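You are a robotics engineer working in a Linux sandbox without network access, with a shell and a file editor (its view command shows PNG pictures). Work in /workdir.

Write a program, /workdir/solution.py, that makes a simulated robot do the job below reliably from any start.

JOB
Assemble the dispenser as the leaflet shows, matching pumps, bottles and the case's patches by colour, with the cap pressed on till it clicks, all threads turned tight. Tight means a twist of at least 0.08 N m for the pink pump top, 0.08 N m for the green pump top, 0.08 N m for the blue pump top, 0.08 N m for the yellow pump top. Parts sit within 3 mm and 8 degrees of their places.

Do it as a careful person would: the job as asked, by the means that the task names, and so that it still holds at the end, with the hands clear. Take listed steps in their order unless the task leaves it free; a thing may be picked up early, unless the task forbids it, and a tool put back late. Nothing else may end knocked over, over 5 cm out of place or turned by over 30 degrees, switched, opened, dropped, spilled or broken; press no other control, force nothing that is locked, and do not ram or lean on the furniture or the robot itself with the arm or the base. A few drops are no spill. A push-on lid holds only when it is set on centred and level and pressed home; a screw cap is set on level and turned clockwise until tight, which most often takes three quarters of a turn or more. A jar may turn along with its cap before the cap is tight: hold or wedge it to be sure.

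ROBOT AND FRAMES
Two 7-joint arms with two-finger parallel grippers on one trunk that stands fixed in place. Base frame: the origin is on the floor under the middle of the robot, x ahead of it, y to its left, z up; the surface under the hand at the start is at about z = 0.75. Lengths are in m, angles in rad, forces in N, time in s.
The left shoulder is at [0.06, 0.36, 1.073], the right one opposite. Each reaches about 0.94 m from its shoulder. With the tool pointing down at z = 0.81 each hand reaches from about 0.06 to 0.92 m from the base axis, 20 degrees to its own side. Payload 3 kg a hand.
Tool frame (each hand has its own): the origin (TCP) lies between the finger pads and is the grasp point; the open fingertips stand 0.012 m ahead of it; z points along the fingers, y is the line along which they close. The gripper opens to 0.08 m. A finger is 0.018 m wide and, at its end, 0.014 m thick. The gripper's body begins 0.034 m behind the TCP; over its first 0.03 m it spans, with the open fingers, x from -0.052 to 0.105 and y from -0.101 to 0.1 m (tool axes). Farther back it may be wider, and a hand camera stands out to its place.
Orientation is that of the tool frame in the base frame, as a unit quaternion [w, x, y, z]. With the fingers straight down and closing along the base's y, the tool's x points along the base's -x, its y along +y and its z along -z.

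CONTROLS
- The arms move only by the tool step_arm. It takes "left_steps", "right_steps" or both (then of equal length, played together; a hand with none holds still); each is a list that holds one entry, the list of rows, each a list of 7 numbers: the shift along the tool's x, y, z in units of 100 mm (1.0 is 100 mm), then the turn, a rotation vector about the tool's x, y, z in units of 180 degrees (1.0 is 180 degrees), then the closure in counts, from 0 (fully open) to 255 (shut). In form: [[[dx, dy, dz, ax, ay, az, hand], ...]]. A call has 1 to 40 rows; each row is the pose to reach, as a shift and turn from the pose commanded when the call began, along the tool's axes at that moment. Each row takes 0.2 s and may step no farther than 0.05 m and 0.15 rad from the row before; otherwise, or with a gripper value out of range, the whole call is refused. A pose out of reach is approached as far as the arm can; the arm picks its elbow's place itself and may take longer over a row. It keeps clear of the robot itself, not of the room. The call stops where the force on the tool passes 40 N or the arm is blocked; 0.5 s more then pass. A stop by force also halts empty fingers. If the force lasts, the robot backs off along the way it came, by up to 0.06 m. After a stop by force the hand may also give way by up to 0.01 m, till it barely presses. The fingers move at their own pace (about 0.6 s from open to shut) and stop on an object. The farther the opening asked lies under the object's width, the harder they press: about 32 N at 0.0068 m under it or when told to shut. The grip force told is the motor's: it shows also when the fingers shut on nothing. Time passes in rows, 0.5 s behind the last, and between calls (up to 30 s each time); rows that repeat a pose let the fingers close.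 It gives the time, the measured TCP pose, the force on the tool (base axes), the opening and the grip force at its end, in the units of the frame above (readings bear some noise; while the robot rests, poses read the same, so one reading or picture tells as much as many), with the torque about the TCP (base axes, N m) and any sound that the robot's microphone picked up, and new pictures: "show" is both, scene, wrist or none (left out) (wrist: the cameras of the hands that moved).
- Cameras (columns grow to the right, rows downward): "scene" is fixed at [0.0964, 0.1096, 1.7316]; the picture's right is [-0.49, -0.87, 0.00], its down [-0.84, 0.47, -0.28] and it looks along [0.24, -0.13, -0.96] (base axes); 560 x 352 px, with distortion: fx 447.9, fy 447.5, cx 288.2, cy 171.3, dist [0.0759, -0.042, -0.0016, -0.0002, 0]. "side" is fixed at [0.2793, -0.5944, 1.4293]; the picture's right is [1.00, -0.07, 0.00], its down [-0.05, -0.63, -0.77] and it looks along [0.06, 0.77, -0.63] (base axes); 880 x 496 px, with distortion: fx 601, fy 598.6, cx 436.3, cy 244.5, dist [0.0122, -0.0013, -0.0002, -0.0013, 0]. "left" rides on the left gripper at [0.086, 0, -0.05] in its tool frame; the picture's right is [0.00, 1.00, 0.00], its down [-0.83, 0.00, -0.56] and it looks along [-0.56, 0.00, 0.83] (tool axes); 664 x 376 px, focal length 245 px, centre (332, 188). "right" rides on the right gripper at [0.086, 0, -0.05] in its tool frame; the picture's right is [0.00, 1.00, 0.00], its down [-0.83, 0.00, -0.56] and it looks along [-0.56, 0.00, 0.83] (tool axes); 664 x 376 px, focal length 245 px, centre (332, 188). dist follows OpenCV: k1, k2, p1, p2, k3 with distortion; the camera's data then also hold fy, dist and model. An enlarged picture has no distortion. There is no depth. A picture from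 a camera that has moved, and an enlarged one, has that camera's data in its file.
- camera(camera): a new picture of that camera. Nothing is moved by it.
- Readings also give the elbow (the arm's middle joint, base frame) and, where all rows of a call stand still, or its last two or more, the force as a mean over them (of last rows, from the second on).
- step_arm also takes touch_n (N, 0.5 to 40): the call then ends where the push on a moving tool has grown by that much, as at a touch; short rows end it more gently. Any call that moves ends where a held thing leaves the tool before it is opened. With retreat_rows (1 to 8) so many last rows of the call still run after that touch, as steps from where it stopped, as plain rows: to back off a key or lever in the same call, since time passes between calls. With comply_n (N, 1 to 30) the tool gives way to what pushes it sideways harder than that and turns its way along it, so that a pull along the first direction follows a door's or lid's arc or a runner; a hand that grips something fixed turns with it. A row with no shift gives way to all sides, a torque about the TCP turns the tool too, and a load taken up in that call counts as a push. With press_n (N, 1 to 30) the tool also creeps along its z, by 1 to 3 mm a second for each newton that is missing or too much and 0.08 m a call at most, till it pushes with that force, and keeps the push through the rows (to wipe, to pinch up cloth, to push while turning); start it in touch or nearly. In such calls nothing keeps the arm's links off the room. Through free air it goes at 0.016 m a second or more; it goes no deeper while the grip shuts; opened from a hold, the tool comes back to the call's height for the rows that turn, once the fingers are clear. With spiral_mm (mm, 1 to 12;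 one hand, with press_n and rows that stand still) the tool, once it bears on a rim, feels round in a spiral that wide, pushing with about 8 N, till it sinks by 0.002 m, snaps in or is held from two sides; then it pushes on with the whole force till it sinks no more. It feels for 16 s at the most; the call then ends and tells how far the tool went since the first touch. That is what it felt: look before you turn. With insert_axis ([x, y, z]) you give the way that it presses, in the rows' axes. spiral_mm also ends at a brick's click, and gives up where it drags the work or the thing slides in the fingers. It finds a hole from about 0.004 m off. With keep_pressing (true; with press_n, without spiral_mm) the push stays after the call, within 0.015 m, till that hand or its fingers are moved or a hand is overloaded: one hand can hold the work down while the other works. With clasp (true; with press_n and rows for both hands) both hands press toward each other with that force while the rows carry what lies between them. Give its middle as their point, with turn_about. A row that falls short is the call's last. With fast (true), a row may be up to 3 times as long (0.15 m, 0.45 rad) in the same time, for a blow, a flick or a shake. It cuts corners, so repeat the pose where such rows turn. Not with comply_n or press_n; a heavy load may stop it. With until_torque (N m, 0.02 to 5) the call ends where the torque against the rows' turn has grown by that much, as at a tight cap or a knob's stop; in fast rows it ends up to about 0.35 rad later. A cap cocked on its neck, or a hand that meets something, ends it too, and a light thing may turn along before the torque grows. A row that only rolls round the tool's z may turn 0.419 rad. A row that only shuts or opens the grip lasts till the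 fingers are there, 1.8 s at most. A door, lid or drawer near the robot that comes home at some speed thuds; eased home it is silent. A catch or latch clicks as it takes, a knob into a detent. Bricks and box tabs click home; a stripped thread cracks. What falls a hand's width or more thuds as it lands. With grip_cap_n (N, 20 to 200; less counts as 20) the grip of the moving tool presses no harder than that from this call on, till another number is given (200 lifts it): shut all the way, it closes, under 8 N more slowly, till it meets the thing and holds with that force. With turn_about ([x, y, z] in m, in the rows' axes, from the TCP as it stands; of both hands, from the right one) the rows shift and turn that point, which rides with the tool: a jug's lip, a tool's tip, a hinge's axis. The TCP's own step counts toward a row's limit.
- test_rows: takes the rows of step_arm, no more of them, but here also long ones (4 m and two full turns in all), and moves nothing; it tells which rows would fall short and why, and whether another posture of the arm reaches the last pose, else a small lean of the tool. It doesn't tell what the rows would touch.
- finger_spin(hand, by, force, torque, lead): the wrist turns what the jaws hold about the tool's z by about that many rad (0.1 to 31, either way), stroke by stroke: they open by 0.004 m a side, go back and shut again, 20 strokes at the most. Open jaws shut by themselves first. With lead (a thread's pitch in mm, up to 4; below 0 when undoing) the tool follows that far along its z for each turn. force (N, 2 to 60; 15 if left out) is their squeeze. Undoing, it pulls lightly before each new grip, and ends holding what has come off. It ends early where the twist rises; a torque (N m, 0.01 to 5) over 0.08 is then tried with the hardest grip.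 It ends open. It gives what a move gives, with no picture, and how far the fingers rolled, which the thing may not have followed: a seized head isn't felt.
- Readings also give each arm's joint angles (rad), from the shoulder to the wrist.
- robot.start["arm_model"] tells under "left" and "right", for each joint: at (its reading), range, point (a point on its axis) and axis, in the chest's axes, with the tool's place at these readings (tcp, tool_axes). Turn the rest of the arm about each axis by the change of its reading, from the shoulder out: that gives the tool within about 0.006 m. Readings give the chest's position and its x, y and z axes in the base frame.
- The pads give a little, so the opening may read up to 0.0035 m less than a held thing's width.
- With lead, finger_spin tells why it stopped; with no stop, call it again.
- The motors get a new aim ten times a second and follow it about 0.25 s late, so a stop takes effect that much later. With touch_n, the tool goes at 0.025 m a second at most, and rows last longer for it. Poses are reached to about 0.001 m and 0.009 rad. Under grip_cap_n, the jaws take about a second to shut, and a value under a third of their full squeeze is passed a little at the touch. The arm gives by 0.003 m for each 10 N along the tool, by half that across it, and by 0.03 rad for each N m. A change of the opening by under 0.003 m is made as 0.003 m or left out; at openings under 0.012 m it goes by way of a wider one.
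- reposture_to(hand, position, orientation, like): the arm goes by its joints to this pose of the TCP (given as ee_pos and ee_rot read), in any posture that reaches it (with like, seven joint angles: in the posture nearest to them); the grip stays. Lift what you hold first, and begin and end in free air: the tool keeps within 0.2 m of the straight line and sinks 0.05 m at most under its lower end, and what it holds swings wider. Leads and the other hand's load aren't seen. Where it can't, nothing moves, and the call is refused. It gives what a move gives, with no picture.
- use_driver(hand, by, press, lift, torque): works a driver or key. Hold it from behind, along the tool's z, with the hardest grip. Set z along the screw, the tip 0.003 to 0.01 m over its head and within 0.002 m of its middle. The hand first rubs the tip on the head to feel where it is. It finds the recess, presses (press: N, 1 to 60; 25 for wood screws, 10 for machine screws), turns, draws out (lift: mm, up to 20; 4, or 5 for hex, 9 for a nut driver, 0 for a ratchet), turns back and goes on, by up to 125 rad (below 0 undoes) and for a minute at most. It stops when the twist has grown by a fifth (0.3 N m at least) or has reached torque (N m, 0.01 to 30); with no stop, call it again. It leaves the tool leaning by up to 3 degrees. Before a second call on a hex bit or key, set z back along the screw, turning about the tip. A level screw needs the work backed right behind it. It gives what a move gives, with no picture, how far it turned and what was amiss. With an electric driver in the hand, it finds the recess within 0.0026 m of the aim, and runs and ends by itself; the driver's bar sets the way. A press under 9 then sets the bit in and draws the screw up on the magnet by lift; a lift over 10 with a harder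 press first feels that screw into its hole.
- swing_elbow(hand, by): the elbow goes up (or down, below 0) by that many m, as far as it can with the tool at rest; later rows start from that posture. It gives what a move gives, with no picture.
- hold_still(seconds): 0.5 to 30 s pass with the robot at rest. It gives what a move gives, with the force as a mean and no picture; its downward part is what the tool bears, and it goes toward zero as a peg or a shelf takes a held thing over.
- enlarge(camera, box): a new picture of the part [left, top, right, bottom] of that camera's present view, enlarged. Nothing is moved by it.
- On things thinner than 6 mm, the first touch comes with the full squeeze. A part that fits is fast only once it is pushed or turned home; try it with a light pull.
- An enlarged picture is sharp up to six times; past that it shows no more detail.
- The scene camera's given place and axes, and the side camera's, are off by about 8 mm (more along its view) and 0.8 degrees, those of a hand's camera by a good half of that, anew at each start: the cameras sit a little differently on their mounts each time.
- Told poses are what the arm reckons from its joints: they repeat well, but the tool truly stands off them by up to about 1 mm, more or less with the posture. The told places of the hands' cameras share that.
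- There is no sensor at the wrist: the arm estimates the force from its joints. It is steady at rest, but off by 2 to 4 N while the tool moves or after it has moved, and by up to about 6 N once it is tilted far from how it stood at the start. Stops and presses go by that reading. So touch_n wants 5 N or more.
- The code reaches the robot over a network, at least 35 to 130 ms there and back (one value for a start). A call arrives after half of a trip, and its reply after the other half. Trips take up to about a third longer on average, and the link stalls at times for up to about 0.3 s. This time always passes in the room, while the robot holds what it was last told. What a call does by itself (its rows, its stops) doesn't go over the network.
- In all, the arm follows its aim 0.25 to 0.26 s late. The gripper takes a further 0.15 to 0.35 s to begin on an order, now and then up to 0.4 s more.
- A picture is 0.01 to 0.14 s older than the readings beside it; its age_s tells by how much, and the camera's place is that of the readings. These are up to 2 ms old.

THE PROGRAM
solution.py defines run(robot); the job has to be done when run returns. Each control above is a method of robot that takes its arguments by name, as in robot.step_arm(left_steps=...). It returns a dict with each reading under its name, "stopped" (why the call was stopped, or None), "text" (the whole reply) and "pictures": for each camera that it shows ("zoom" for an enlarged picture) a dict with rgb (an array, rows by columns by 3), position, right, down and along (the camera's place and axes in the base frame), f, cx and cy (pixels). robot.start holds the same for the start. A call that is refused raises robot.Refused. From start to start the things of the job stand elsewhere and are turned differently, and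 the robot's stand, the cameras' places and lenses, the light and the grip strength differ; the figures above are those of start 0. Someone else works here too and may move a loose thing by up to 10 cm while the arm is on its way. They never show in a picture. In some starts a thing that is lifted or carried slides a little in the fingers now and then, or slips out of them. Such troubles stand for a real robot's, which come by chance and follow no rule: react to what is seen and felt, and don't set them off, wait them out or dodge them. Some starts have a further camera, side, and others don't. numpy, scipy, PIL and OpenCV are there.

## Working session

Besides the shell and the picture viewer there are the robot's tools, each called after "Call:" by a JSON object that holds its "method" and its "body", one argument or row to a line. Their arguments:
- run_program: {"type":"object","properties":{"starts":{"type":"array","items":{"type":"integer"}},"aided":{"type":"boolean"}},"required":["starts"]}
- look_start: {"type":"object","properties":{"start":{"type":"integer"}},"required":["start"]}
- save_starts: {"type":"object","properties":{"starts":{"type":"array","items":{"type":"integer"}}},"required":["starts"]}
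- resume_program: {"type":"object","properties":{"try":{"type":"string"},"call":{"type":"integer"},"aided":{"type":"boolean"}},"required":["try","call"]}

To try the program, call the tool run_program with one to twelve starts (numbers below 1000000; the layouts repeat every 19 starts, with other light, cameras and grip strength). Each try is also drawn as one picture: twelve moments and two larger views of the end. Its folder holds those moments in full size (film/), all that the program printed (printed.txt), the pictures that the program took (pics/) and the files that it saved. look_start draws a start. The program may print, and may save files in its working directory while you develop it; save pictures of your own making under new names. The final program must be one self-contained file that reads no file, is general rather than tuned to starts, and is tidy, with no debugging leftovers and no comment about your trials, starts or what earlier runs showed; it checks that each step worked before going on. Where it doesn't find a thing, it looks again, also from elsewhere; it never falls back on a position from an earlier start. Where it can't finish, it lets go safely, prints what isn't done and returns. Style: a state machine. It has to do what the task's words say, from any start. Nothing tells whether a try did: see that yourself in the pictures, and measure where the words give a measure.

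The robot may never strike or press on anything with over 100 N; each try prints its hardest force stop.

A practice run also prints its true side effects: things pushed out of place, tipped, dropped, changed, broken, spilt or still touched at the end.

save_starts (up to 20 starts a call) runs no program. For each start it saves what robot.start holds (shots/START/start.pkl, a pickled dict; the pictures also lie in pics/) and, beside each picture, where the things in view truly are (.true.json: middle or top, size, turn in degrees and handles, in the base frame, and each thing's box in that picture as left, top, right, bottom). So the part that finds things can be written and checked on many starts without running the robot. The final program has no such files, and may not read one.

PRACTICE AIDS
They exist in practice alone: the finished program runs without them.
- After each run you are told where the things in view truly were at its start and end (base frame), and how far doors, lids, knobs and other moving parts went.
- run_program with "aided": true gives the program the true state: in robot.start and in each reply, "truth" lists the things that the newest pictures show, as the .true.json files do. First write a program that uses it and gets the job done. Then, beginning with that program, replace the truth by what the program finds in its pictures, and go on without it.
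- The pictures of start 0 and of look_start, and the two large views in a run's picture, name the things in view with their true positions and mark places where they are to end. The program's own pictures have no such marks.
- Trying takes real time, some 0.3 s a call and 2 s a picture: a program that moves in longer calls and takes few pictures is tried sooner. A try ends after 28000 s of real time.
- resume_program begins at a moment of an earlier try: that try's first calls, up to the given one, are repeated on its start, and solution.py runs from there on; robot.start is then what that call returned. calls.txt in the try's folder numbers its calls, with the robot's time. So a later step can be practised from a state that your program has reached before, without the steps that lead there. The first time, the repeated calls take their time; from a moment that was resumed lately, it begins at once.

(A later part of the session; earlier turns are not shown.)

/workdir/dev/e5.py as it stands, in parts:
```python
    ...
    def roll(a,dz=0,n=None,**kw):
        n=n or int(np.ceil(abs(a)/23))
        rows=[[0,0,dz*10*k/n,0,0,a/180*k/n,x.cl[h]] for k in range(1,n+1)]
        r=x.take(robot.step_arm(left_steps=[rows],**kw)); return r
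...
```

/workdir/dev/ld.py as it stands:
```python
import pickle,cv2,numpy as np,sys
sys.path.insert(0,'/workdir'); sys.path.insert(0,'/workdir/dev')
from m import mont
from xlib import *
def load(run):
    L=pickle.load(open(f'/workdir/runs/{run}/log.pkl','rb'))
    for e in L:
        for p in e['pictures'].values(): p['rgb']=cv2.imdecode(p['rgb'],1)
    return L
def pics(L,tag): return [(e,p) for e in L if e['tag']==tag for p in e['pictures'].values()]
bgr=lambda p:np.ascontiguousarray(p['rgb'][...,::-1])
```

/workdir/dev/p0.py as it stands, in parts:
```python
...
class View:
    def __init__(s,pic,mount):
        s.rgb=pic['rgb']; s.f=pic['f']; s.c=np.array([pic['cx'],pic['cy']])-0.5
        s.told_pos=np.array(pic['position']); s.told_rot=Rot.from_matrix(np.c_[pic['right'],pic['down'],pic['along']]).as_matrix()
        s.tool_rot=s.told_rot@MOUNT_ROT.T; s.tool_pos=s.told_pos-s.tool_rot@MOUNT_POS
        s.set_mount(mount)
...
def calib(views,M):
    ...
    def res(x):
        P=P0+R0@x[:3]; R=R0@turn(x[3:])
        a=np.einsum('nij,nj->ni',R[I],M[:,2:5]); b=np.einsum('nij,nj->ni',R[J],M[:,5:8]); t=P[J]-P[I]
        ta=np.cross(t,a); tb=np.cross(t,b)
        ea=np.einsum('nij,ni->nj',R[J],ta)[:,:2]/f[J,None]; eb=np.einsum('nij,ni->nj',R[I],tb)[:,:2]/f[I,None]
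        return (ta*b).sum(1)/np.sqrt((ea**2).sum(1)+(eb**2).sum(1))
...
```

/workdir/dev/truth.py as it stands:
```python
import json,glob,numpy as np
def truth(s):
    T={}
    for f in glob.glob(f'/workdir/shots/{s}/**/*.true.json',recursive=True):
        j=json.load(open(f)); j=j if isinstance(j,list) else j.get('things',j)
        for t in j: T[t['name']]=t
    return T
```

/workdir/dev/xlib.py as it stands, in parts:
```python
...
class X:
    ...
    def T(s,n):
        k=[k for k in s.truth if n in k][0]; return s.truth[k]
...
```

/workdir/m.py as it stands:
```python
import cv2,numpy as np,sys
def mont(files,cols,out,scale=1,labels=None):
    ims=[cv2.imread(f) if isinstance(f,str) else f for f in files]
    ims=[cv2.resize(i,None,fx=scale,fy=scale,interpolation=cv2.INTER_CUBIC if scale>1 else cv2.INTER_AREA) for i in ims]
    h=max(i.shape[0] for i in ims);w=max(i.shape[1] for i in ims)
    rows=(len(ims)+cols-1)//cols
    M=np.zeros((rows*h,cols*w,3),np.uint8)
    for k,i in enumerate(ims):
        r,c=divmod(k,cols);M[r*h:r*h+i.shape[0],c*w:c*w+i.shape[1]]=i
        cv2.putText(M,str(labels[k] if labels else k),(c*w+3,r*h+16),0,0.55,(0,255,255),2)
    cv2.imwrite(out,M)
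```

View /workdir/v1.png

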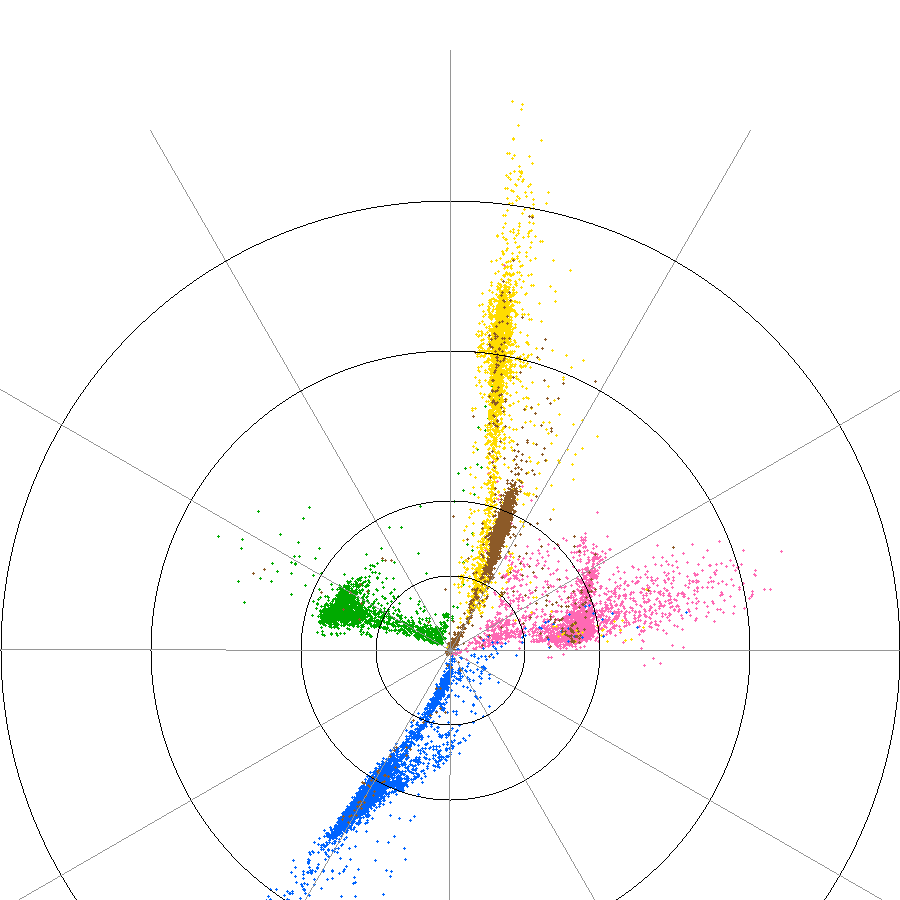

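```bash
cd /workdir; cat > dev/s1.py <<'E'
"""Assemble the four-bottle pump dispenser.

For each colour, in the leaflet's order, the pump is screwed into its bottle while a
socket of the board holds the bottle, and the bottle is lowered into the case's cell
behind the patches of that colour.  The cap is pressed on last.

The things are found with the hand cameras, by fitting their known shapes to the
pictures.  The job itself is the state machine `Job` at the end of the file.
"""
import itertools
from collections import Counter

import cv2
import numpy as np
from scipy.optimize import least_squares
from scipy.spatial import ConvexHull
from scipy.spatial.transform import Rotation

MM = 0.001
DEG = np.pi / 180
X, Y, Z = np.eye(3)
TABLE = 0.75
COLOURS = ("yellow", "blue", "pink", "green")       # in the leaflet's order


# ---------------------------------------------------------------------------- geometry

def turn(vector):
    return Rotation.from_rotvec(vector).as_matrix()


def turn_vector(matrix):
    return Rotation.from_matrix(matrix).as_rotvec()


def unit(vector):
    return vector / np.maximum(np.linalg.norm(vector, axis=-1, keepdims=True), 1e-12)


def wrap(angle, period=2 * np.pi):
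    return (angle + period / 2) % period - period / 2


def heading(vector):
    return np.arctan2(vector[1], vector[0])


def ramp(value, low, high):
    return np.clip((value - low) / (high - low), 0, 1)


class Pose:
    """A place and an orientation."""

    def __init__(self, pos=(0, 0, 0), rot=None):
        self.pos = np.array(pos, float)
        self.rot = np.eye(3) if rot is None else rot

    def __matmul__(self, other):
        return Pose(self.apply(other.pos), self.rot @ other.rot)

    def inverse(self):
        return Pose(-self.pos @ self.rot, self.rot.T)

    def apply(self, points):
        return np.asarray(points) @ self.rot.T + self.pos

    def shifted(self, shift):
        return Pose(self.pos + shift, self.rot)

    def turned(self, vector, about):
        rot = turn(vector)
        return Pose(about + rot @ (self.pos - about), rot @ self.rot)

    @property
    def axis(self):
        return self.rot[:, 2]

    @property
    def tilt(self):
        return np.arccos(np.clip(self.rot[2, 2], -1, 1))

    @property
    def yaw(self):
        return np.arctan2(self.rot[1, 0] - self.rot[0, 1], self.rot[0, 0] + self.rot[1, 1])


def upright(pos, yaw=0.0):
    return Pose(pos, turn(Z * yaw))


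def lying(direction):
    """The orientation of a thing that lies flat with its top toward that heading."""
    return turn(Z * direction) @ turn(Y * 90 * DEG)


def pointing_down(yaw=0.0, pitch=0.0):
    """A tool orientation.  At yaw 0 the camera is on the -x side; pitch raises it."""
    return turn(Z * yaw) @ np.diag([-1.0, 1.0, -1.0]) @ turn(Y * pitch)


# ------------------------------------------------------------------------------ shapes
# Sizes are given in mm.  The z of each shape is its long axis, and its front faces -x.

def ring(radius, z):
    angles = np.arange(24) * 15 * DEG
    return np.c_[radius * np.cos(angles), radius * np.sin(angles), np.full(24, z)] * MM


def square(half, z, corner):
    """A square with rounded corners."""
    points = []
    for k, (i, j) in enumerate([(1, 1), (-1, 1), (-1, -1), (1, -1)]):
        for angle in (90 * k + np.array([0, 45, 90])) * DEG:
            points.append([i * (half - corner) + corner * np.cos(angle),
                           j * (half - corner) + corner * np.sin(angle), z])
    return np.array(points) * MM


def block(xs, ys, zs):
    return np.array(list(itertools.product(xs, ys, zs))) * MM


def rectangle(xs, ys, zs):
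    """Corners in their order round a rectangle; one of the three holds a single value."""
    return block(xs, ys, zs)[[0, 1, 3, 2]]


class Solid:
    """A convex piece of a thing.  Its outline is looked for in the given material."""

    def __init__(self, material, *point_sets):
        self.material = material
        self.points = np.vstack(point_sets)
        self.planes = np.unique(ConvexHull(self.points).equations.round(7), axis=0)

    def hides(self, eye, points, reach=1.0):
        """Which sight lines from the eye pass through this piece before `reach` of their length."""
        start = self.planes[:, :3] @ eye + self.planes[:, 3]
        rate = (points - eye) @ self.planes[:, :3].T + 1e-12
        crossing = -start / rate
        enters = np.where(rate < 0, crossing, 0).max(axis=1)
        leaves = np.where(rate > 0, crossing, reach).min(axis=1)
        return enters < np.minimum(leaves, reach)


class Mark:
    """A closed line on a face.  Inside it there is more (sign 1) or less (-1) of the material."""

    def __init__(self, material, points, normal=Z, sign=1):
        self.material, self.points, self.normal, self.sign = material, points, normal, sign


class Shape:
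    """Solids and marks to fit, and spots (material, weight, points, normal) to search by."""

    def __init__(self, solids, marks=(), spots=()):
        self.solids, self.marks, self.spots = list(solids), list(marks), list(spots)
        self.points = np.vstack([solid.points for solid in self.solids])
        self.middle = (self.points.min(axis=0) + self.points.max(axis=0)) / 2
        self.radius = np.linalg.norm(self.points - self.middle, axis=1).max()


BOTTLE_HALF = 11.4 * MM
BOTTLE_HEIGHT = 89 * MM
PUMP_LOOSE = 82 * MM            # collar's lower edge over the bottle's foot, just set on
PUMP_TIGHT = 78 * MM            # the same, screwed home
PUMP_TUBE = 70 * MM             # from the collar's lower edge to the tube's end
COLLAR_RADIUS = 9.7 * MM
THREAD_PITCH = 2.5 * MM
THREAD_TURN = 541 * DEG         # from setting on to tight
CASE_RIM = 60 * MM
CASE_DIVIDER = 56 * MM
CASE_FLOOR = 2 * MM
CELL_OFFSET = 12.7 * MM
CELLS = {"yellow": (1, 1), "blue": (1, -1), "pink": (-1, 1), "green": (-1, -1)}
CAP_HEIGHT = 69 * MM
CAP_SEAT = 50 * MM              # cap's lower edge over the case's foot when it is home
BOARD_TOP = 12 * MM
SOCKET_TOP = 26 * MM
SOCKETS = [np.array([40, y, 12]) * MM for y in (-81, -27, 27, 81)]
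RACK_TOP = 88 * MM


def bottle_solids(colour):
    return [Solid(colour, square(11.4, 0, 3), square(11.4, 74, 3), ring(7.6, 79)),
            Solid(colour, ring(7.3, 78), ring(7.3, 89))]


def pump_solids(colour, z=0):
    return [Solid(colour, ring(9.7, z), ring(9.7, z + 14.5), ring(8.7, z + 15.5)),
            Solid(None, ring(3.5, z + 15), ring(3.5, z + 21)),
            Solid(colour, ring(7.3, z + 20.5), ring(7.3, z + 32), ring(6.3, z + 33))]


def nozzle_block(z=0):
    return block((-10.3, -6), (-2.2, 2.2), (z + 26.5, z + 31))


def bottle_shape(colour):
    return Shape(bottle_solids(colour), [Mark("light", ring(5.7, 89), sign=-1)],
                 [(colour, 1, block([0], [0], range(8, 89, 13)), None),
                  (colour, 1, block((-7, 7), (-7, 7), (20, 45, 70)), None),
                  (colour, -0.4, block((-20, 20), (-20, 20), (20, 45, 70)), None),
                  (colour, -1, block([0], [0], (-14, 104)), None)])


def pump_shape(colour):
    tube = [Solid("plain", ring(4.3, 0), ring(4.3, -10), ring(1.6, -16)),
            Solid("plain", ring(1.6, -15), ring(1.6, -70))]
    return Shape(pump_solids(colour) + tube, [],
                 [(colour, 2, block([0], [0], (4, 10, 24, 30)), None),
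                  (colour, 1, block((-5, 5), (-5, 5), [8]), None),
                  (colour, -0.5, block((-15, 15), (-15, 15), (8, 26)), None),
                  (colour, -1, block([0], [0], (-25, 48)), None)])


def dispenser_shape(colour):
    """A bottle with its pump on."""
    return Shape(bottle_solids(colour)[:1] + pump_solids(colour, PUMP_TIGHT / MM), [],
                 [(colour, 1, block([0], [0], (8, 22, 36, 50, 64, 76, 86, 105)), None),
                  (colour, 1, block((-7, 7), (-7, 7), (20, 45, 70)), None),
                  (colour, -0.4, block((-20, 20), (-20, 20), (20, 50, 90)), None),
                  (colour, -1, block([0], [0], (-14, 126)), None)])


def case_shape():
    marks = [Mark("light", square(26.4, 60, 5)), Mark("light", square(25, 60, 4), sign=-1),
             Mark("light", rectangle((-21, 21), (-0.8, 0.8), [56])),
             Mark("light", rectangle((-0.8, 0.8), (-21, 21), [56]))]
    spots = []
    for colour, (i, j) in CELLS.items():
        for normal, order in ((i * X, [0, 1, 2]), (j * Y, [1, 0, 2])):
            out, side = (i, j) if order[0] == 0 else (j, i)
            patch = rectangle([28.9 * out], (3.6 * side, 19.6 * side), (13, 45))
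            marks.append(Mark(colour, patch[:, order], normal))
            inside = block([28.9 * out], (8 * side, 15 * side), (19, 29, 39))
            around = block([28.9 * out], [11.6 * side], (5, 53))
            spots += [(colour, 1, inside[:, order], normal), (colour, -1, around[:, order], normal)]
    return Shape([Solid(None, square(28.6, 0, 6), square(28.6, 50, 6)),
                  Solid(None, square(26.1, 50, 5), square(26.1, 55.5, 5))], marks, spots)


def cap_shape():
    return Shape([Solid("plain", square(28.8, 0, 5), square(28.8, 69, 5))],
                 [Mark("plain", square(28.8, 69, 5))])


def board_shape():
    solids = [Solid("wood", block((-80, 80), (-110, 110), (0, 12)))]
    marks = []
    for socket in SOCKETS:
        middle = socket * [1, 1, 0]
        solids.append(Solid(None, square(15.3, 12, 4) + middle, square(15.3, 25.7, 4) + middle))
        marks += [Mark("plain", square(15.5, 26, 4) + middle),
                  Mark("light", square(12.6, 25.8, 2) + middle, sign=-1)]
    around = np.vstack([block((-92, 92), (-90, -30, 30, 90), [6]),
                        block((-60, 0, 60), (-122, 122), [6])])
    return Shape(solids, marks, [("wood", 1, block((-70, -25, 25, 70), range(-100, 101, 50), [12]), None),
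                                 ("wood", -1, around, None)])


def rack_shape():
    around = np.vstack([block((-64, 64), (-90, -30, 30, 90), [5]), block((-30, 30), (-130, 130), [5]),
                        block([0], (-130, 130), [88])])
    return Shape([Solid("wood", block((-50, 50), (-115, 115), (0, 10))),
                  Solid("wood", block((-20, 20), (-115, 115), (80, 88))),
                  Solid("wood", block((-20, 20), (-115, -107), (10, 80))),
                  Solid("wood", block((-20, 20), (107, 115), (10, 80)))], [],
                 [("wood", 1, block((-40, 40), range(-105, 106, 70), [10]), None),
                  ("wood", 1, block((-12, 12), (-106, -54, 0, 54, 106), [88]), None),
                  ("wood", -1, around, None)])


def finger_blocks(opening):
    """The fingers at that opening, in the tool frame."""
    pieces = [((-9, 9), (0, 14), (-9, 11)), ((-10, 10), (6, 20), (-18, -9)),
              ((-11, 11), (12, 27), (-36, -18))]
    return [block(xs, side * (np.array(ys) + opening / 2 / MM), zs)
            for side in (-1, 1) for xs, ys, zs in pieces]


class Thing:
    """A thing on the table: its shape, its pose (None while unknown) and where it is kept."""

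    def __init__(self, name, shape):
        self.name, self.shape, self.pose = name, shape, None

    @property
    def middle(self):
        return self.pose.apply(self.shape.middle)
E
cat > dev/s2.py <<'E'


# ------------------------------------------------------------------------------ vision

CAMERA = Pose([0.0862, 0, -0.0507], Rotation.from_matrix(np.array(
    [[0, 1, 0], [-0.8267, 0, -0.5626], [-0.5626, 0, 0.8267]]).T).as_matrix())
PICTURE_SIZE = np.array([664, 376])
FOCAL = 245.2


class Lens:
    """What is learnt about a hand camera: how it sits on its mount, and its colour cast."""

    def __init__(self):
        self.error = Pose()
        self.cast = None
        self.calibrated = False


class View:
    """One picture of a hand camera."""

    def __init__(self, picture, lens, opening):
        self.rgb, self.focal, self.lens, self.opening = picture["rgb"], picture["f"], lens, opening
        self.centre = np.array([picture["cx"], picture["cy"]]) - 0.5
        self.size = np.array(self.rgb.shape[1::-1])
        axes = np.c_[picture["right"], picture["down"], picture["along"]]
        self.told = Pose(picture["position"], Rotation.from_matrix(axes).as_matrix())
        self.tool = self.told @ CAMERA.inverse()
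        self.maps = {}
        logs = np.log(cv2.GaussianBlur(self.rgb.astype(np.float32), (0, 0), 0.7) + 4)
        light = logs.mean(axis=2)
        if lens.cast is None:
            tint = logs - light[..., None]
            greys = (light > np.percentile(light, 55)) & (np.abs(tint).max(axis=2) < 0.2)
            lens.cast = np.median(tint[greys], axis=0) if greys.any() else np.zeros(3, np.float32)
        red, green, blue = np.moveaxis(logs - lens.cast, 2, 0)
        self.maps["plain"] = np.dstack([light, (red - green) * 0.707, (red + green - 2 * blue) * 0.408])

    @property
    def camera(self):
        return self.told @ self.lens.error

    def project(self, points):
        camera = self.camera
        local = (points - camera.pos) @ camera.rot
        return local[..., :2] / np.maximum(local[..., 2:], MM) * self.focal + self.centre

    def rays(self, pixels):
        flat = (pixels - self.centre) / self.focal
        return np.concatenate([flat, np.ones_like(flat[..., :1])], axis=-1) @ self.camera.rot.T

    def map(self, material):
        """How much each pixel looks like the material, from 0 to 1."""
        if material not in self.maps:
            self.maps[material] = self.make_map(material).astype(np.float32)
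        return self.maps[material]

    def make_map(self, material):
        light, reddish, yellowish = np.moveaxis(self.maps["plain"], 2, 0)
        hue, strength = np.arctan2(yellowish, reddish), np.hypot(reddish, yellowish)

        def near(degrees, width):
            return ramp(np.abs(wrap(hue - degrees * DEG)) / DEG, width + 12, width)

        if material == "light":
            return light
        if material == "open":
            return self.without(np.ones_like(light), map(self.tool.apply, finger_blocks(self.opening)))
        if material == "yellow":
            return ramp(yellowish - 2.6 * reddish, 0.08, 0.36) * near(85, 18)
        if material == "wood":
            bright = ramp(light - np.percentile(light, 70), -1.3, -0.9)
            return ramp(strength, 0.1, 0.32) * near(66, 10) * bright * (1 - self.map("yellow"))
        if material == "pink":
            return ramp(strength, 0.1, 0.3) * near(3, 22) * ramp(strength, 0.95, 0.7)
        if material == "green":
            return ramp(strength, 0.08, 0.28) * near(160, 25)
        return ramp(strength, 0.1, 0.36) * near(243, 25)

    def without(self, image, point_sets):
        """The image with the outlines of these convex point sets blanked, and a little more."""
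        image = image.copy()
        for points in point_sets:
            hull = cv2.convexHull(self.project(points).round().astype(np.int32))
            margin = 1.5 * MM * self.focal / np.linalg.norm(points[0] - self.told.pos)
            cv2.fillConvexPoly(image, hull, 0)
            cv2.polylines(image, [hull], True, 0, int(2 * margin) + 1)
        return image

    def read(self, image, pixels):
        """The image's values at these pixels; 0 outside of the picture."""
        column = np.clip(pixels[..., 0] + 0.5, -1, self.size[0]).astype(int)
        row = np.clip(pixels[..., 1] + 0.5, -1, self.size[1]).astype(int)
        inside = (pixels.min(axis=-1) >= 0) & (column < self.size[0]) & (row < self.size[1])
        return image[row * inside, column * inside] * inside


def matched_features(views):
    """Rows of two view numbers and one feature's ray in each of those cameras' axes."""
    sift = cv2.SIFT_create(1500, contrastThreshold=0.02, enable_precise_upscale=True)
    features = []
    for view in views:
        keys, codes = sift.detectAndCompute(cv2.cvtColor(view.rgb, cv2.COLOR_RGB2GRAY), None)
        features.append(([(np.array(key.pt) - view.centre) / view.focal for key in keys], codes))
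    rows = []
    for i, j in itertools.combinations(range(len(views)), 2):
        (first, first_codes), (second, second_codes) = features[i], features[j]
        if np.linalg.norm(views[i].told.pos - views[j].told.pos) < 0.02 or min(len(first), len(second)) < 2:
            continue
        for best, other in cv2.BFMatcher().knnMatch(first_codes, second_codes, k=2):
            if best.distance < 0.75 * other.distance:
                rows.append((i, j, *first[best.queryIdx], 1, *second[best.trainIdx], 1))
    return np.array(rows).reshape(-1, 8)


def calibrate(lens, views):
    """Find how the camera sits on its mount, so that matched features' rays meet.

    Returns the points where they meet."""
    rows = matched_features(views)
    first, second = rows[:, :2].T.astype(int)
    told_pos, told_rot = np.array([v.told.pos for v in views]), np.array([v.told.rot for v in views])
    focals = np.array([view.focal for view in views])

    def rays(error):
        pos, rot = told_pos + told_rot @ error[:3], told_rot @ turn(error[3:])
        return (pos, rot, np.einsum("nij,nj->ni", rot[first], rows[:, 2:5]),
                np.einsum("nij,nj->ni", rot[second], rows[:, 5:8]))

    def misses(error):
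        pos, rot, a, b = rays(error)
        base = pos[second] - pos[first]
        across_a, across_b = np.cross(base, a), np.cross(base, b)
        in_b = np.einsum("nij,ni->nj", rot[second], across_a)[:, :2] / focals[second, None]
        in_a = np.einsum("nij,ni->nj", rot[first], across_b)[:, :2] / focals[first, None]
        return (across_a * b).sum(axis=1) / np.sqrt((in_a ** 2).sum(axis=1) + (in_b ** 2).sum(axis=1))

    if len(rows) < 100:
        return np.zeros((0, 3))
    error = np.zeros(6)
    for scale in (4, 1, 0.3):
        error = least_squares(misses, error, loss="cauchy", f_scale=scale, x_scale=MM).x
    good = np.abs(misses(error)) < 1
    if good.sum() >= 100:
        lens.error, lens.calibrated = Pose(error[:3], turn(error[3:])), True
    pos, _, a, b = rays(error)
    across = np.cross(a, b)
    depth = (np.cross(pos[second] - pos[first], b) * across).sum(axis=1) / (across ** 2).sum(axis=1)
    good &= (depth > 0.05) & (np.linalg.norm(across, axis=1) > 0.15)
    return (pos[first] + a * depth[:, None])[good]


class Leaflet:
    """The leaning leaflet, as an obstacle.  Its pose is that of the middle of its lower edge."""

    SLOPE, HALF_WIDTH, DEPTH = np.tan(54 * DEG), 0.21, 0.195

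    def __init__(self, pose, half_width):
        self.pose, self.half_width = pose, half_width

    @classmethod
    def among(cls, points):
        """The leaning plane on which most of these points lie, or None."""
        points = points[(points[:, 2] > TABLE + 0.02) & (points[:, 2] < TABLE + 0.3)]
        best = (0, None, None)
        for yaw in np.arange(-30, 30, 0.5) * DEG:
            foot = points[:, :2] @ [np.cos(yaw), np.sin(yaw)] - (points[:, 2] - TABLE) / cls.SLOPE
            on_plane = np.abs(foot - foot[::5, None]) < 3 * MM
            if on_plane.size and on_plane.sum(axis=1).max() > best[0]:
                chosen = on_plane[on_plane.sum(axis=1).argmax()]
                best = (chosen.sum(), upright(Z * TABLE, yaw) @ Pose(X * np.median(foot[chosen])), chosen)
        count, pose, chosen = best
        if count < 30:
            return None
        along = np.sort(pose.inverse().apply(points[chosen])[:, 1])
        along = along[np.abs(along - np.median(along)) < 2 * cls.HALF_WIDTH]
        low, high = along[1], along[-2]
        unseen = max(0, 2 * cls.HALF_WIDTH - (high - low))
        return cls(pose @ Pose(Y * (low + high) / 2), (high - low) / 2 + min(unseen, 0.03) + 5 * MM)

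    def height(self, points):
        """Its height over the table above these points."""
        back, along = np.moveaxis(self.pose.inverse().apply(points)[..., :2], -1, 0)
        covered = (np.abs(along) < self.half_width) & (back > 0) & (back < self.DEPTH + 0.03)
        return covered * (np.minimum(back, self.DEPTH) * self.SLOPE + 2 * MM)


def spot_scores(shape, places, rotations, views, maps):
    """How well the shape's spots match the pictures' colours at each of these poses, up to 1."""
    gained, possible = np.zeros((2, len(places)))
    for view, view_maps in zip(views, maps):
        for material, weight, points, normal in shape.spots:
            world = places[:, None] + np.einsum("nij,kj->nki", rotations, points)
            pixels = view.project(world)
            seen = view.read(view.map("open"), pixels)
            if normal is not None:
                facing = (unit(view.camera.pos - world[:, 0]) * (rotations @ normal)).sum(axis=1)
                seen = seen * np.clip(facing, 0, 0.5)[:, None] * 2
            gained += weight * (view.read(view_maps[material], pixels) * seen).sum(axis=1)
            possible += max(weight, 0) * seen.sum(axis=1)
    return gained / np.maximum(possible, 0.4 * possible.max() + 1e-9)


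def search(shape, rests, views, allowed, explained=(), count=3):
    """The likeliest poses of a shape anywhere in the views, with their scores.

    rests: the ways in which it may rest, as (height, orientation).  The pixels of the
    things already explained don't count."""
    rng = np.random.default_rng(0)
    solids = [thing.pose.apply(solid.points) for thing in explained for solid in thing.shape.solids]
    materials = sorted({spot[0] for spot in shape.spots})
    maps = [{m: view.without(view.map(m), solids) for m in materials} for view in views]
    heights, turns = np.array([rest[0] for rest in rests]), np.array([rest[1] for rest in rests])
    anchors = [(spot[0], spot[2].mean(axis=0)) for spot in shape.spots if spot[1] > 0]
    places, kinds = [np.zeros((0, 3))], [np.zeros(0, int)]
    for (view, view_maps), (material, anchor) in itertools.product(zip(views, maps), anchors):
        pixels = np.argwhere(view_maps[material] > 0.6)[:, ::-1]
        if len(pixels):
            draws = min(20 * len(pixels), 16000 // (len(views) * len(anchors)))
            rays, kind = view.rays(rng.choice(pixels, draws)), rng.integers(len(rests), size=draws)
            offsets = turns[kind] @ anchor
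            depth = (heights[kind] + offsets[:, 2] - view.camera.pos[2]) / np.minimum(rays[:, 2], -0.05)
            places.append(view.camera.pos + rays * depth[:, None] - offsets)
            kinds.append(kind)
    places, kinds = np.vstack(places), np.concatenate(kinds)
    places[:, 2], rotations = heights[kinds], turns[kinds]
    for spread in (1, 0.5, 0.25, None):
        middles = places + rotations @ shape.middle
        keep = allowed(middles)
        places, rotations, middles = places[keep], rotations[keep], middles[keep]
        if not len(places):
            return []
        scores = spot_scores(shape, places, rotations, views, maps)
        best = []
        for index in np.argsort(-scores)[:2000]:
            near = np.linalg.norm(middles[best] - middles[index], axis=1) < 0.4 * shape.radius
            alike = np.einsum("nij,ij->n", rotations[best], rotations[index]) > 1.5
            if not (near & (alike | (np.abs(rotations[index][2, 2]) > 0.9))).any():
                best.append(index)
            if len(best) == (12 if spread else count):
                break
        if spread is None:
            return [(scores[i], Pose(places[i], rotations[i])) for i in best]
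        noise = rng.normal(size=(len(best), 80, 3)) * spread
        noise[:, 0] = 0
        noise, best = noise.reshape(-1, 3), np.repeat(best, 80)
        rotations = turn(noise[:, 2:] * Z * 8 * DEG) @ rotations[best]
        places = middles[best] + noise * [1, 1, 0] * 0.1 * shape.radius - rotations @ shape.middle


def along_loop(points, spacing):
    """Evenly spaced points along a closed line, and its direction at each."""
    sides = np.roll(points, -1, axis=0) - points
    lengths = np.linalg.norm(sides, axis=1)
    ends = np.cumsum(lengths)
    walked = np.arange(spacing / 2, ends[-1], spacing)
    side = np.searchsorted(ends, walked)
    directions = unit(sides[side])
    return points[side] + directions * (walked - ends[side] + lengths[side])[:, None], directions


def visible_edges(shape, pose, view, others):
    """For each material: points on the shape's edges that show in the view, and the
    directions in the picture in which the material ends there."""
    eye = pose.inverse().apply(view.camera.pos)
    loops = []
    for solid in shape.solids:
        if solid.material:
            pixels = view.project(pose.apply(solid.points)).astype(np.float32)
            loops.append((solid, solid.points[cv2.convexHull(pixels, returnPoints=False)[:, 0]], 1))
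    loops += [(mark, mark.points, mark.sign) for mark in shape.marks
              if unit(eye - mark.points[0]) @ mark.normal > 0.2]
    spacing = np.clip(shape.radius / 25, 2 * MM, 4 * MM)
    edges = {}
    for owner, loop, sign in loops:
        points, directions = along_loop(loop, spacing)
        keep = np.ones(len(points), bool)
        for solid in shape.solids:
            if solid is not owner:
                merges = isinstance(owner, Solid) and solid.material == owner.material
                keep &= ~solid.hides(eye, points, 9 if merges else 0.995)
        area = cv2.contourArea(view.project(pose.apply(loop)).astype(np.float32), True)
        edges.setdefault(owner.material, []).append(
            np.c_[points, directions * sign * np.sign(area)][keep])
    for material, rows in edges.items():
        rows = np.vstack(rows)
        points = pose.apply(rows[:, :3])
        pixels = view.project(points)
        keep = (view.read(view.map("open"), pixels) > 0) & ((pixels > 4) & (pixels < view.size - 5)).all(axis=1)
        for thing in others:
            local = thing.pose.inverse()
            for solid in thing.shape.solids:
                keep &= ~solid.hides(local.apply(view.camera.pos), local.apply(points), 0.99)
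        if keep.any():
            tangents = unit(view.project(points + rows[:, 3:] @ pose.rot.T * 0.1 * MM) - pixels)[keep]
            yield material, points[keep], pixels[keep], np.c_[tangents[:, 1], -tangents[:, 0]]


PROFILE = np.arange(-23, 24)


def edge_peaks(view, material, pixels, normals, steps):
    """Along each normal: how strong an edge there is at each step, and exactly where."""
    line = pixels[:, None] + normals[:, None] * (steps[:, None] * PROFILE)[..., None]
    values = 0
    for aside in (-2.4, -0.8, 0.8, 2.4):
        shifted = (line + aside * normals[:, None, ::-1] * [1, -1]).astype(np.float32)
        values = values + cv2.remap(view.map(material), shifted, None, cv2.INTER_LINEAR,
                                    borderMode=cv2.BORDER_REPLICATE) / 4
    fall = values[:, :-4] - values[:, 4:]
    if material == "plain":
        fall = np.linalg.norm(fall, axis=2)
    before, here, after = fall[:, :-2], fall[:, 1:-1], fall[:, 2:]
    low, high = {"plain": (0.02, 0.12), "light": (0.03, 0.25)}.get(material, (0.08, 0.4))
    strength = ramp(here, low, high) * ((here >= before) & (here > after))
    offset = np.clip((before - after) / (2 * (before - 2 * here + after) - 1e-9), -0.5, 0.5)
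    return strength, PROFILE[3:-3] + offset


def fit(shape, guess, views, spread, others=(), pivot=None, axes=None):
    """Move a shape from the guessed pose till its edges lie on those in the views.

    spread: how far the guess may be off, in mm and degrees, along and about the axes
    through the pivot.  Returns the pose and the share of its edges that were found."""
    rng = np.random.default_rng(0)
    spread = np.array(spread, float) * ([MM] * 3 + [DEG] * 3)
    pivot = guess.pos if pivot is None else pivot
    axes = np.eye(3) if axes is None else axes

    def posed(change):
        shift, rotation = (change * spread).reshape(2, 3) @ axes.T
        return guess.turned(rotation, pivot).shifted(shift)

    reach = max(spread[:3].max(), spread[3:].max() * shape.radius, 2 * MM)
    change, quality = np.zeros(6), 0.0
    for stage, blur in enumerate(np.geomspace(reach / 2.5, 0.5 * MM, 4)):
        pose, pieces = posed(change), []
        nudges = [posed(change + 1e-3 * one) @ pose.inverse() for one in np.eye(6)]
        for view in views:
            for material, points, pixels, normals in visible_edges(shape, pose, view, others):
                scale = view.focal / ((points - view.camera.pos) @ view.camera.axis)
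                steps = np.maximum(0.7, blur * scale / 2)
                slopes = np.stack([((view.project(nudge.apply(points)) - pixels) * normals).sum(axis=1)
                                   for nudge in nudges], axis=1) * 1e3 / steps[:, None]
                trust = steps ** 2 / (0.6 ** 2 + (0.25 * MM * scale) ** 2) / 10
                pieces.append((slopes, trust, *edge_peaks(view, material, pixels, normals, steps)))
        if sum(len(piece[1]) for piece in pieces) < 15:
            return guess, 0.0
        slopes, trust, strength, where = (np.concatenate(column) for column in zip(*pieces))
        step = np.zeros(6)
        if stage < 2:
            table = (strength[:, None] * np.exp(-(PROFILE[:, None] - where[:, None]) ** 2 / 8)).max(axis=2)
            trials = np.vstack([np.zeros(6), rng.normal(size=(1500, 6)) * (1.2, 0.45)[stage]])
            some = rng.permutation(len(slopes))[:500]
            lands = np.clip(np.rint(trials @ slopes[some].T), PROFILE[0], PROFILE[-1]).astype(int)
            scores = table[some, lands - PROFILE[0]].mean(axis=1) - 0.004 * ((change + trials) ** 2).sum(axis=1)
            step = trials[scores.argmax()]
        for _ in range(6):
            pull = strength * np.exp(-(where - (slopes @ step)[:, None]) ** 2 / 8)
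            target = (pull * where).sum(axis=1) / (pull.sum(axis=1) + 1e-9)
            weighted = slopes.T * (pull.max(axis=1) * trust)
            step = np.linalg.solve(weighted @ slopes + np.eye(6), weighted @ target - change)
        change, quality = change + step, pull.max(axis=1).mean()
    return posed(change), quality
E
cat > dev/vz.py <<'E'
import sys,time,pickle; sys.path.insert(0,'/workdir/dev'); sys.path.insert(0,'/workdir')
from ld import load,pics,bgr,mont
from truth import truth
for _f in ('s1','s2'): exec(compile(open(f'/workdir/dev/{_f}.py').read(),_f+'.py','exec'))
np.set_printoptions(precision=4,suppress=True,linewidth=200)
def draw(view,items,others=(),crop=None,gain=1.3):
    k=1; im=np.clip(view.rgb[...,::-1]*gain,0,255).astype(np.uint8); allp=[]
    P=[px for shape,pose in items for m,pts,px,n in visible_edges(shape,pose,view,others)]
    P=np.vstack(P) if P else np.array([[332.,188]]); o=np.zeros(2)
    if crop:
        c=(P.min(0)+P.max(0))/2; h=(P.max(0)-P.min(0)).max()/2*1.15+6; k=crop/2/h; o=c-h
        im=cv2.warpAffine(im,np.array([[k,0,-o[0]*k],[0,k,-o[1]*k]]),(crop,crop),flags=cv2.INTER_CUBIC)
    im=np.ascontiguousarray(im)
    for p in ((P-o)*k).round().astype(int): cv2.circle(im,tuple(map(int,p)),1 if crop else 0,(0,0,255),-1)
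    return im
def tpose(t):
    n=t['name']; c=np.array(t['centre'],float); yaw=(t['yaw']+90)*DEG
    dz={'travel':0.0445,'pump top':-0.0185,'case':0.03,'cap':0.0345,'board':0.013,'rack':0.044}
    return upright(c-Z*[v for k,v in dz.items() if k in n][0],yaw)
E
cat > t1.py <<'E'
from dev.vz import *
L=load('005_start0'); x=np.load('m0.npy'); lens=Lens(); lens.error=Pose(x[:3],turn(x[3:])); T={t['name']:t for e in L[:3] for t in e['truth'] or []}
T['board']=dict(name='board',centre=[0.371,0.228,0.763],yaw=-101)
View(pics(L,'cal')[0][1],lens,0.08)
V=lambda tag:[View(p,lens,e['left_grip_width']) for e,p in pics(L,tag)]
ims=[]
def go(shape,t,views,spread,show):
    t0=time.time(); g=tpose(t); p,q=fit(shape,g.shifted([0.003,-0.003,0]),views,spread); print(t['name'],(p.pos-g.pos)/MM,(p.yaw-g.yaw)/DEG,p.tilt/DEG,round(q,2),round(time.time()-t0,2))
    for i in show: ims.append(draw(views[i],[(shape,p)],crop=480))
go(case_shape(),T['dispenser case'],V('case'),(4,4,1,0,0,5),[0,2,3])
go(bottle_shape('blue'),T['blue travel bottle'],V('neck')+V('bottle'),(4,4,1,0,0,5),[0,2,5])
go(cap_shape(),T['dispenser cap'],V('cap'),(4,4,1,0,0,5),[0,2])
go(board_shape(),T['board'],V('socket')+V('cap')+V('bottle'),(4,4,1,0,0,2),[1,3])
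go(pump_shape('yellow'),T['yellow pump top'],V('held')[:2]+V('pre'),(3,3,1,0,0,0),[0])
go(rack_shape(),T['pump rack'],V('held')[2:3]+V('pre')+V('cal')[:4],(4,4,1,0,0,2),[0])
mont(ims,4,'v1.png')
E
python t1.py
```

```text
dispenser case [0.5382 0.3515 0.2502] -0.3737881561374334 8.537736462515939e-07 0.66 0.24
blue travel bottle [-0.2948 -0.4551  0.4568] -4.011516562319772 8.537736462515939e-07 0.7 0.15
dispenser cap [ 0.8796 -0.2197 -0.4738] 0.023138257118389953 0.0 0.76 0.08
board [ 1.222   0.402  -0.8771] -0.1115528920308632 0.0 0.61 0.72
yellow pump top [ 2.895   0.2469 -0.7764] 0.0 8.537736462515939e-07 0.55 0.11
pump rack [ 1.383  -0.5269  0.0455] 0.38099335040508275 8.537736462515939e-07 0.6 0.32
```

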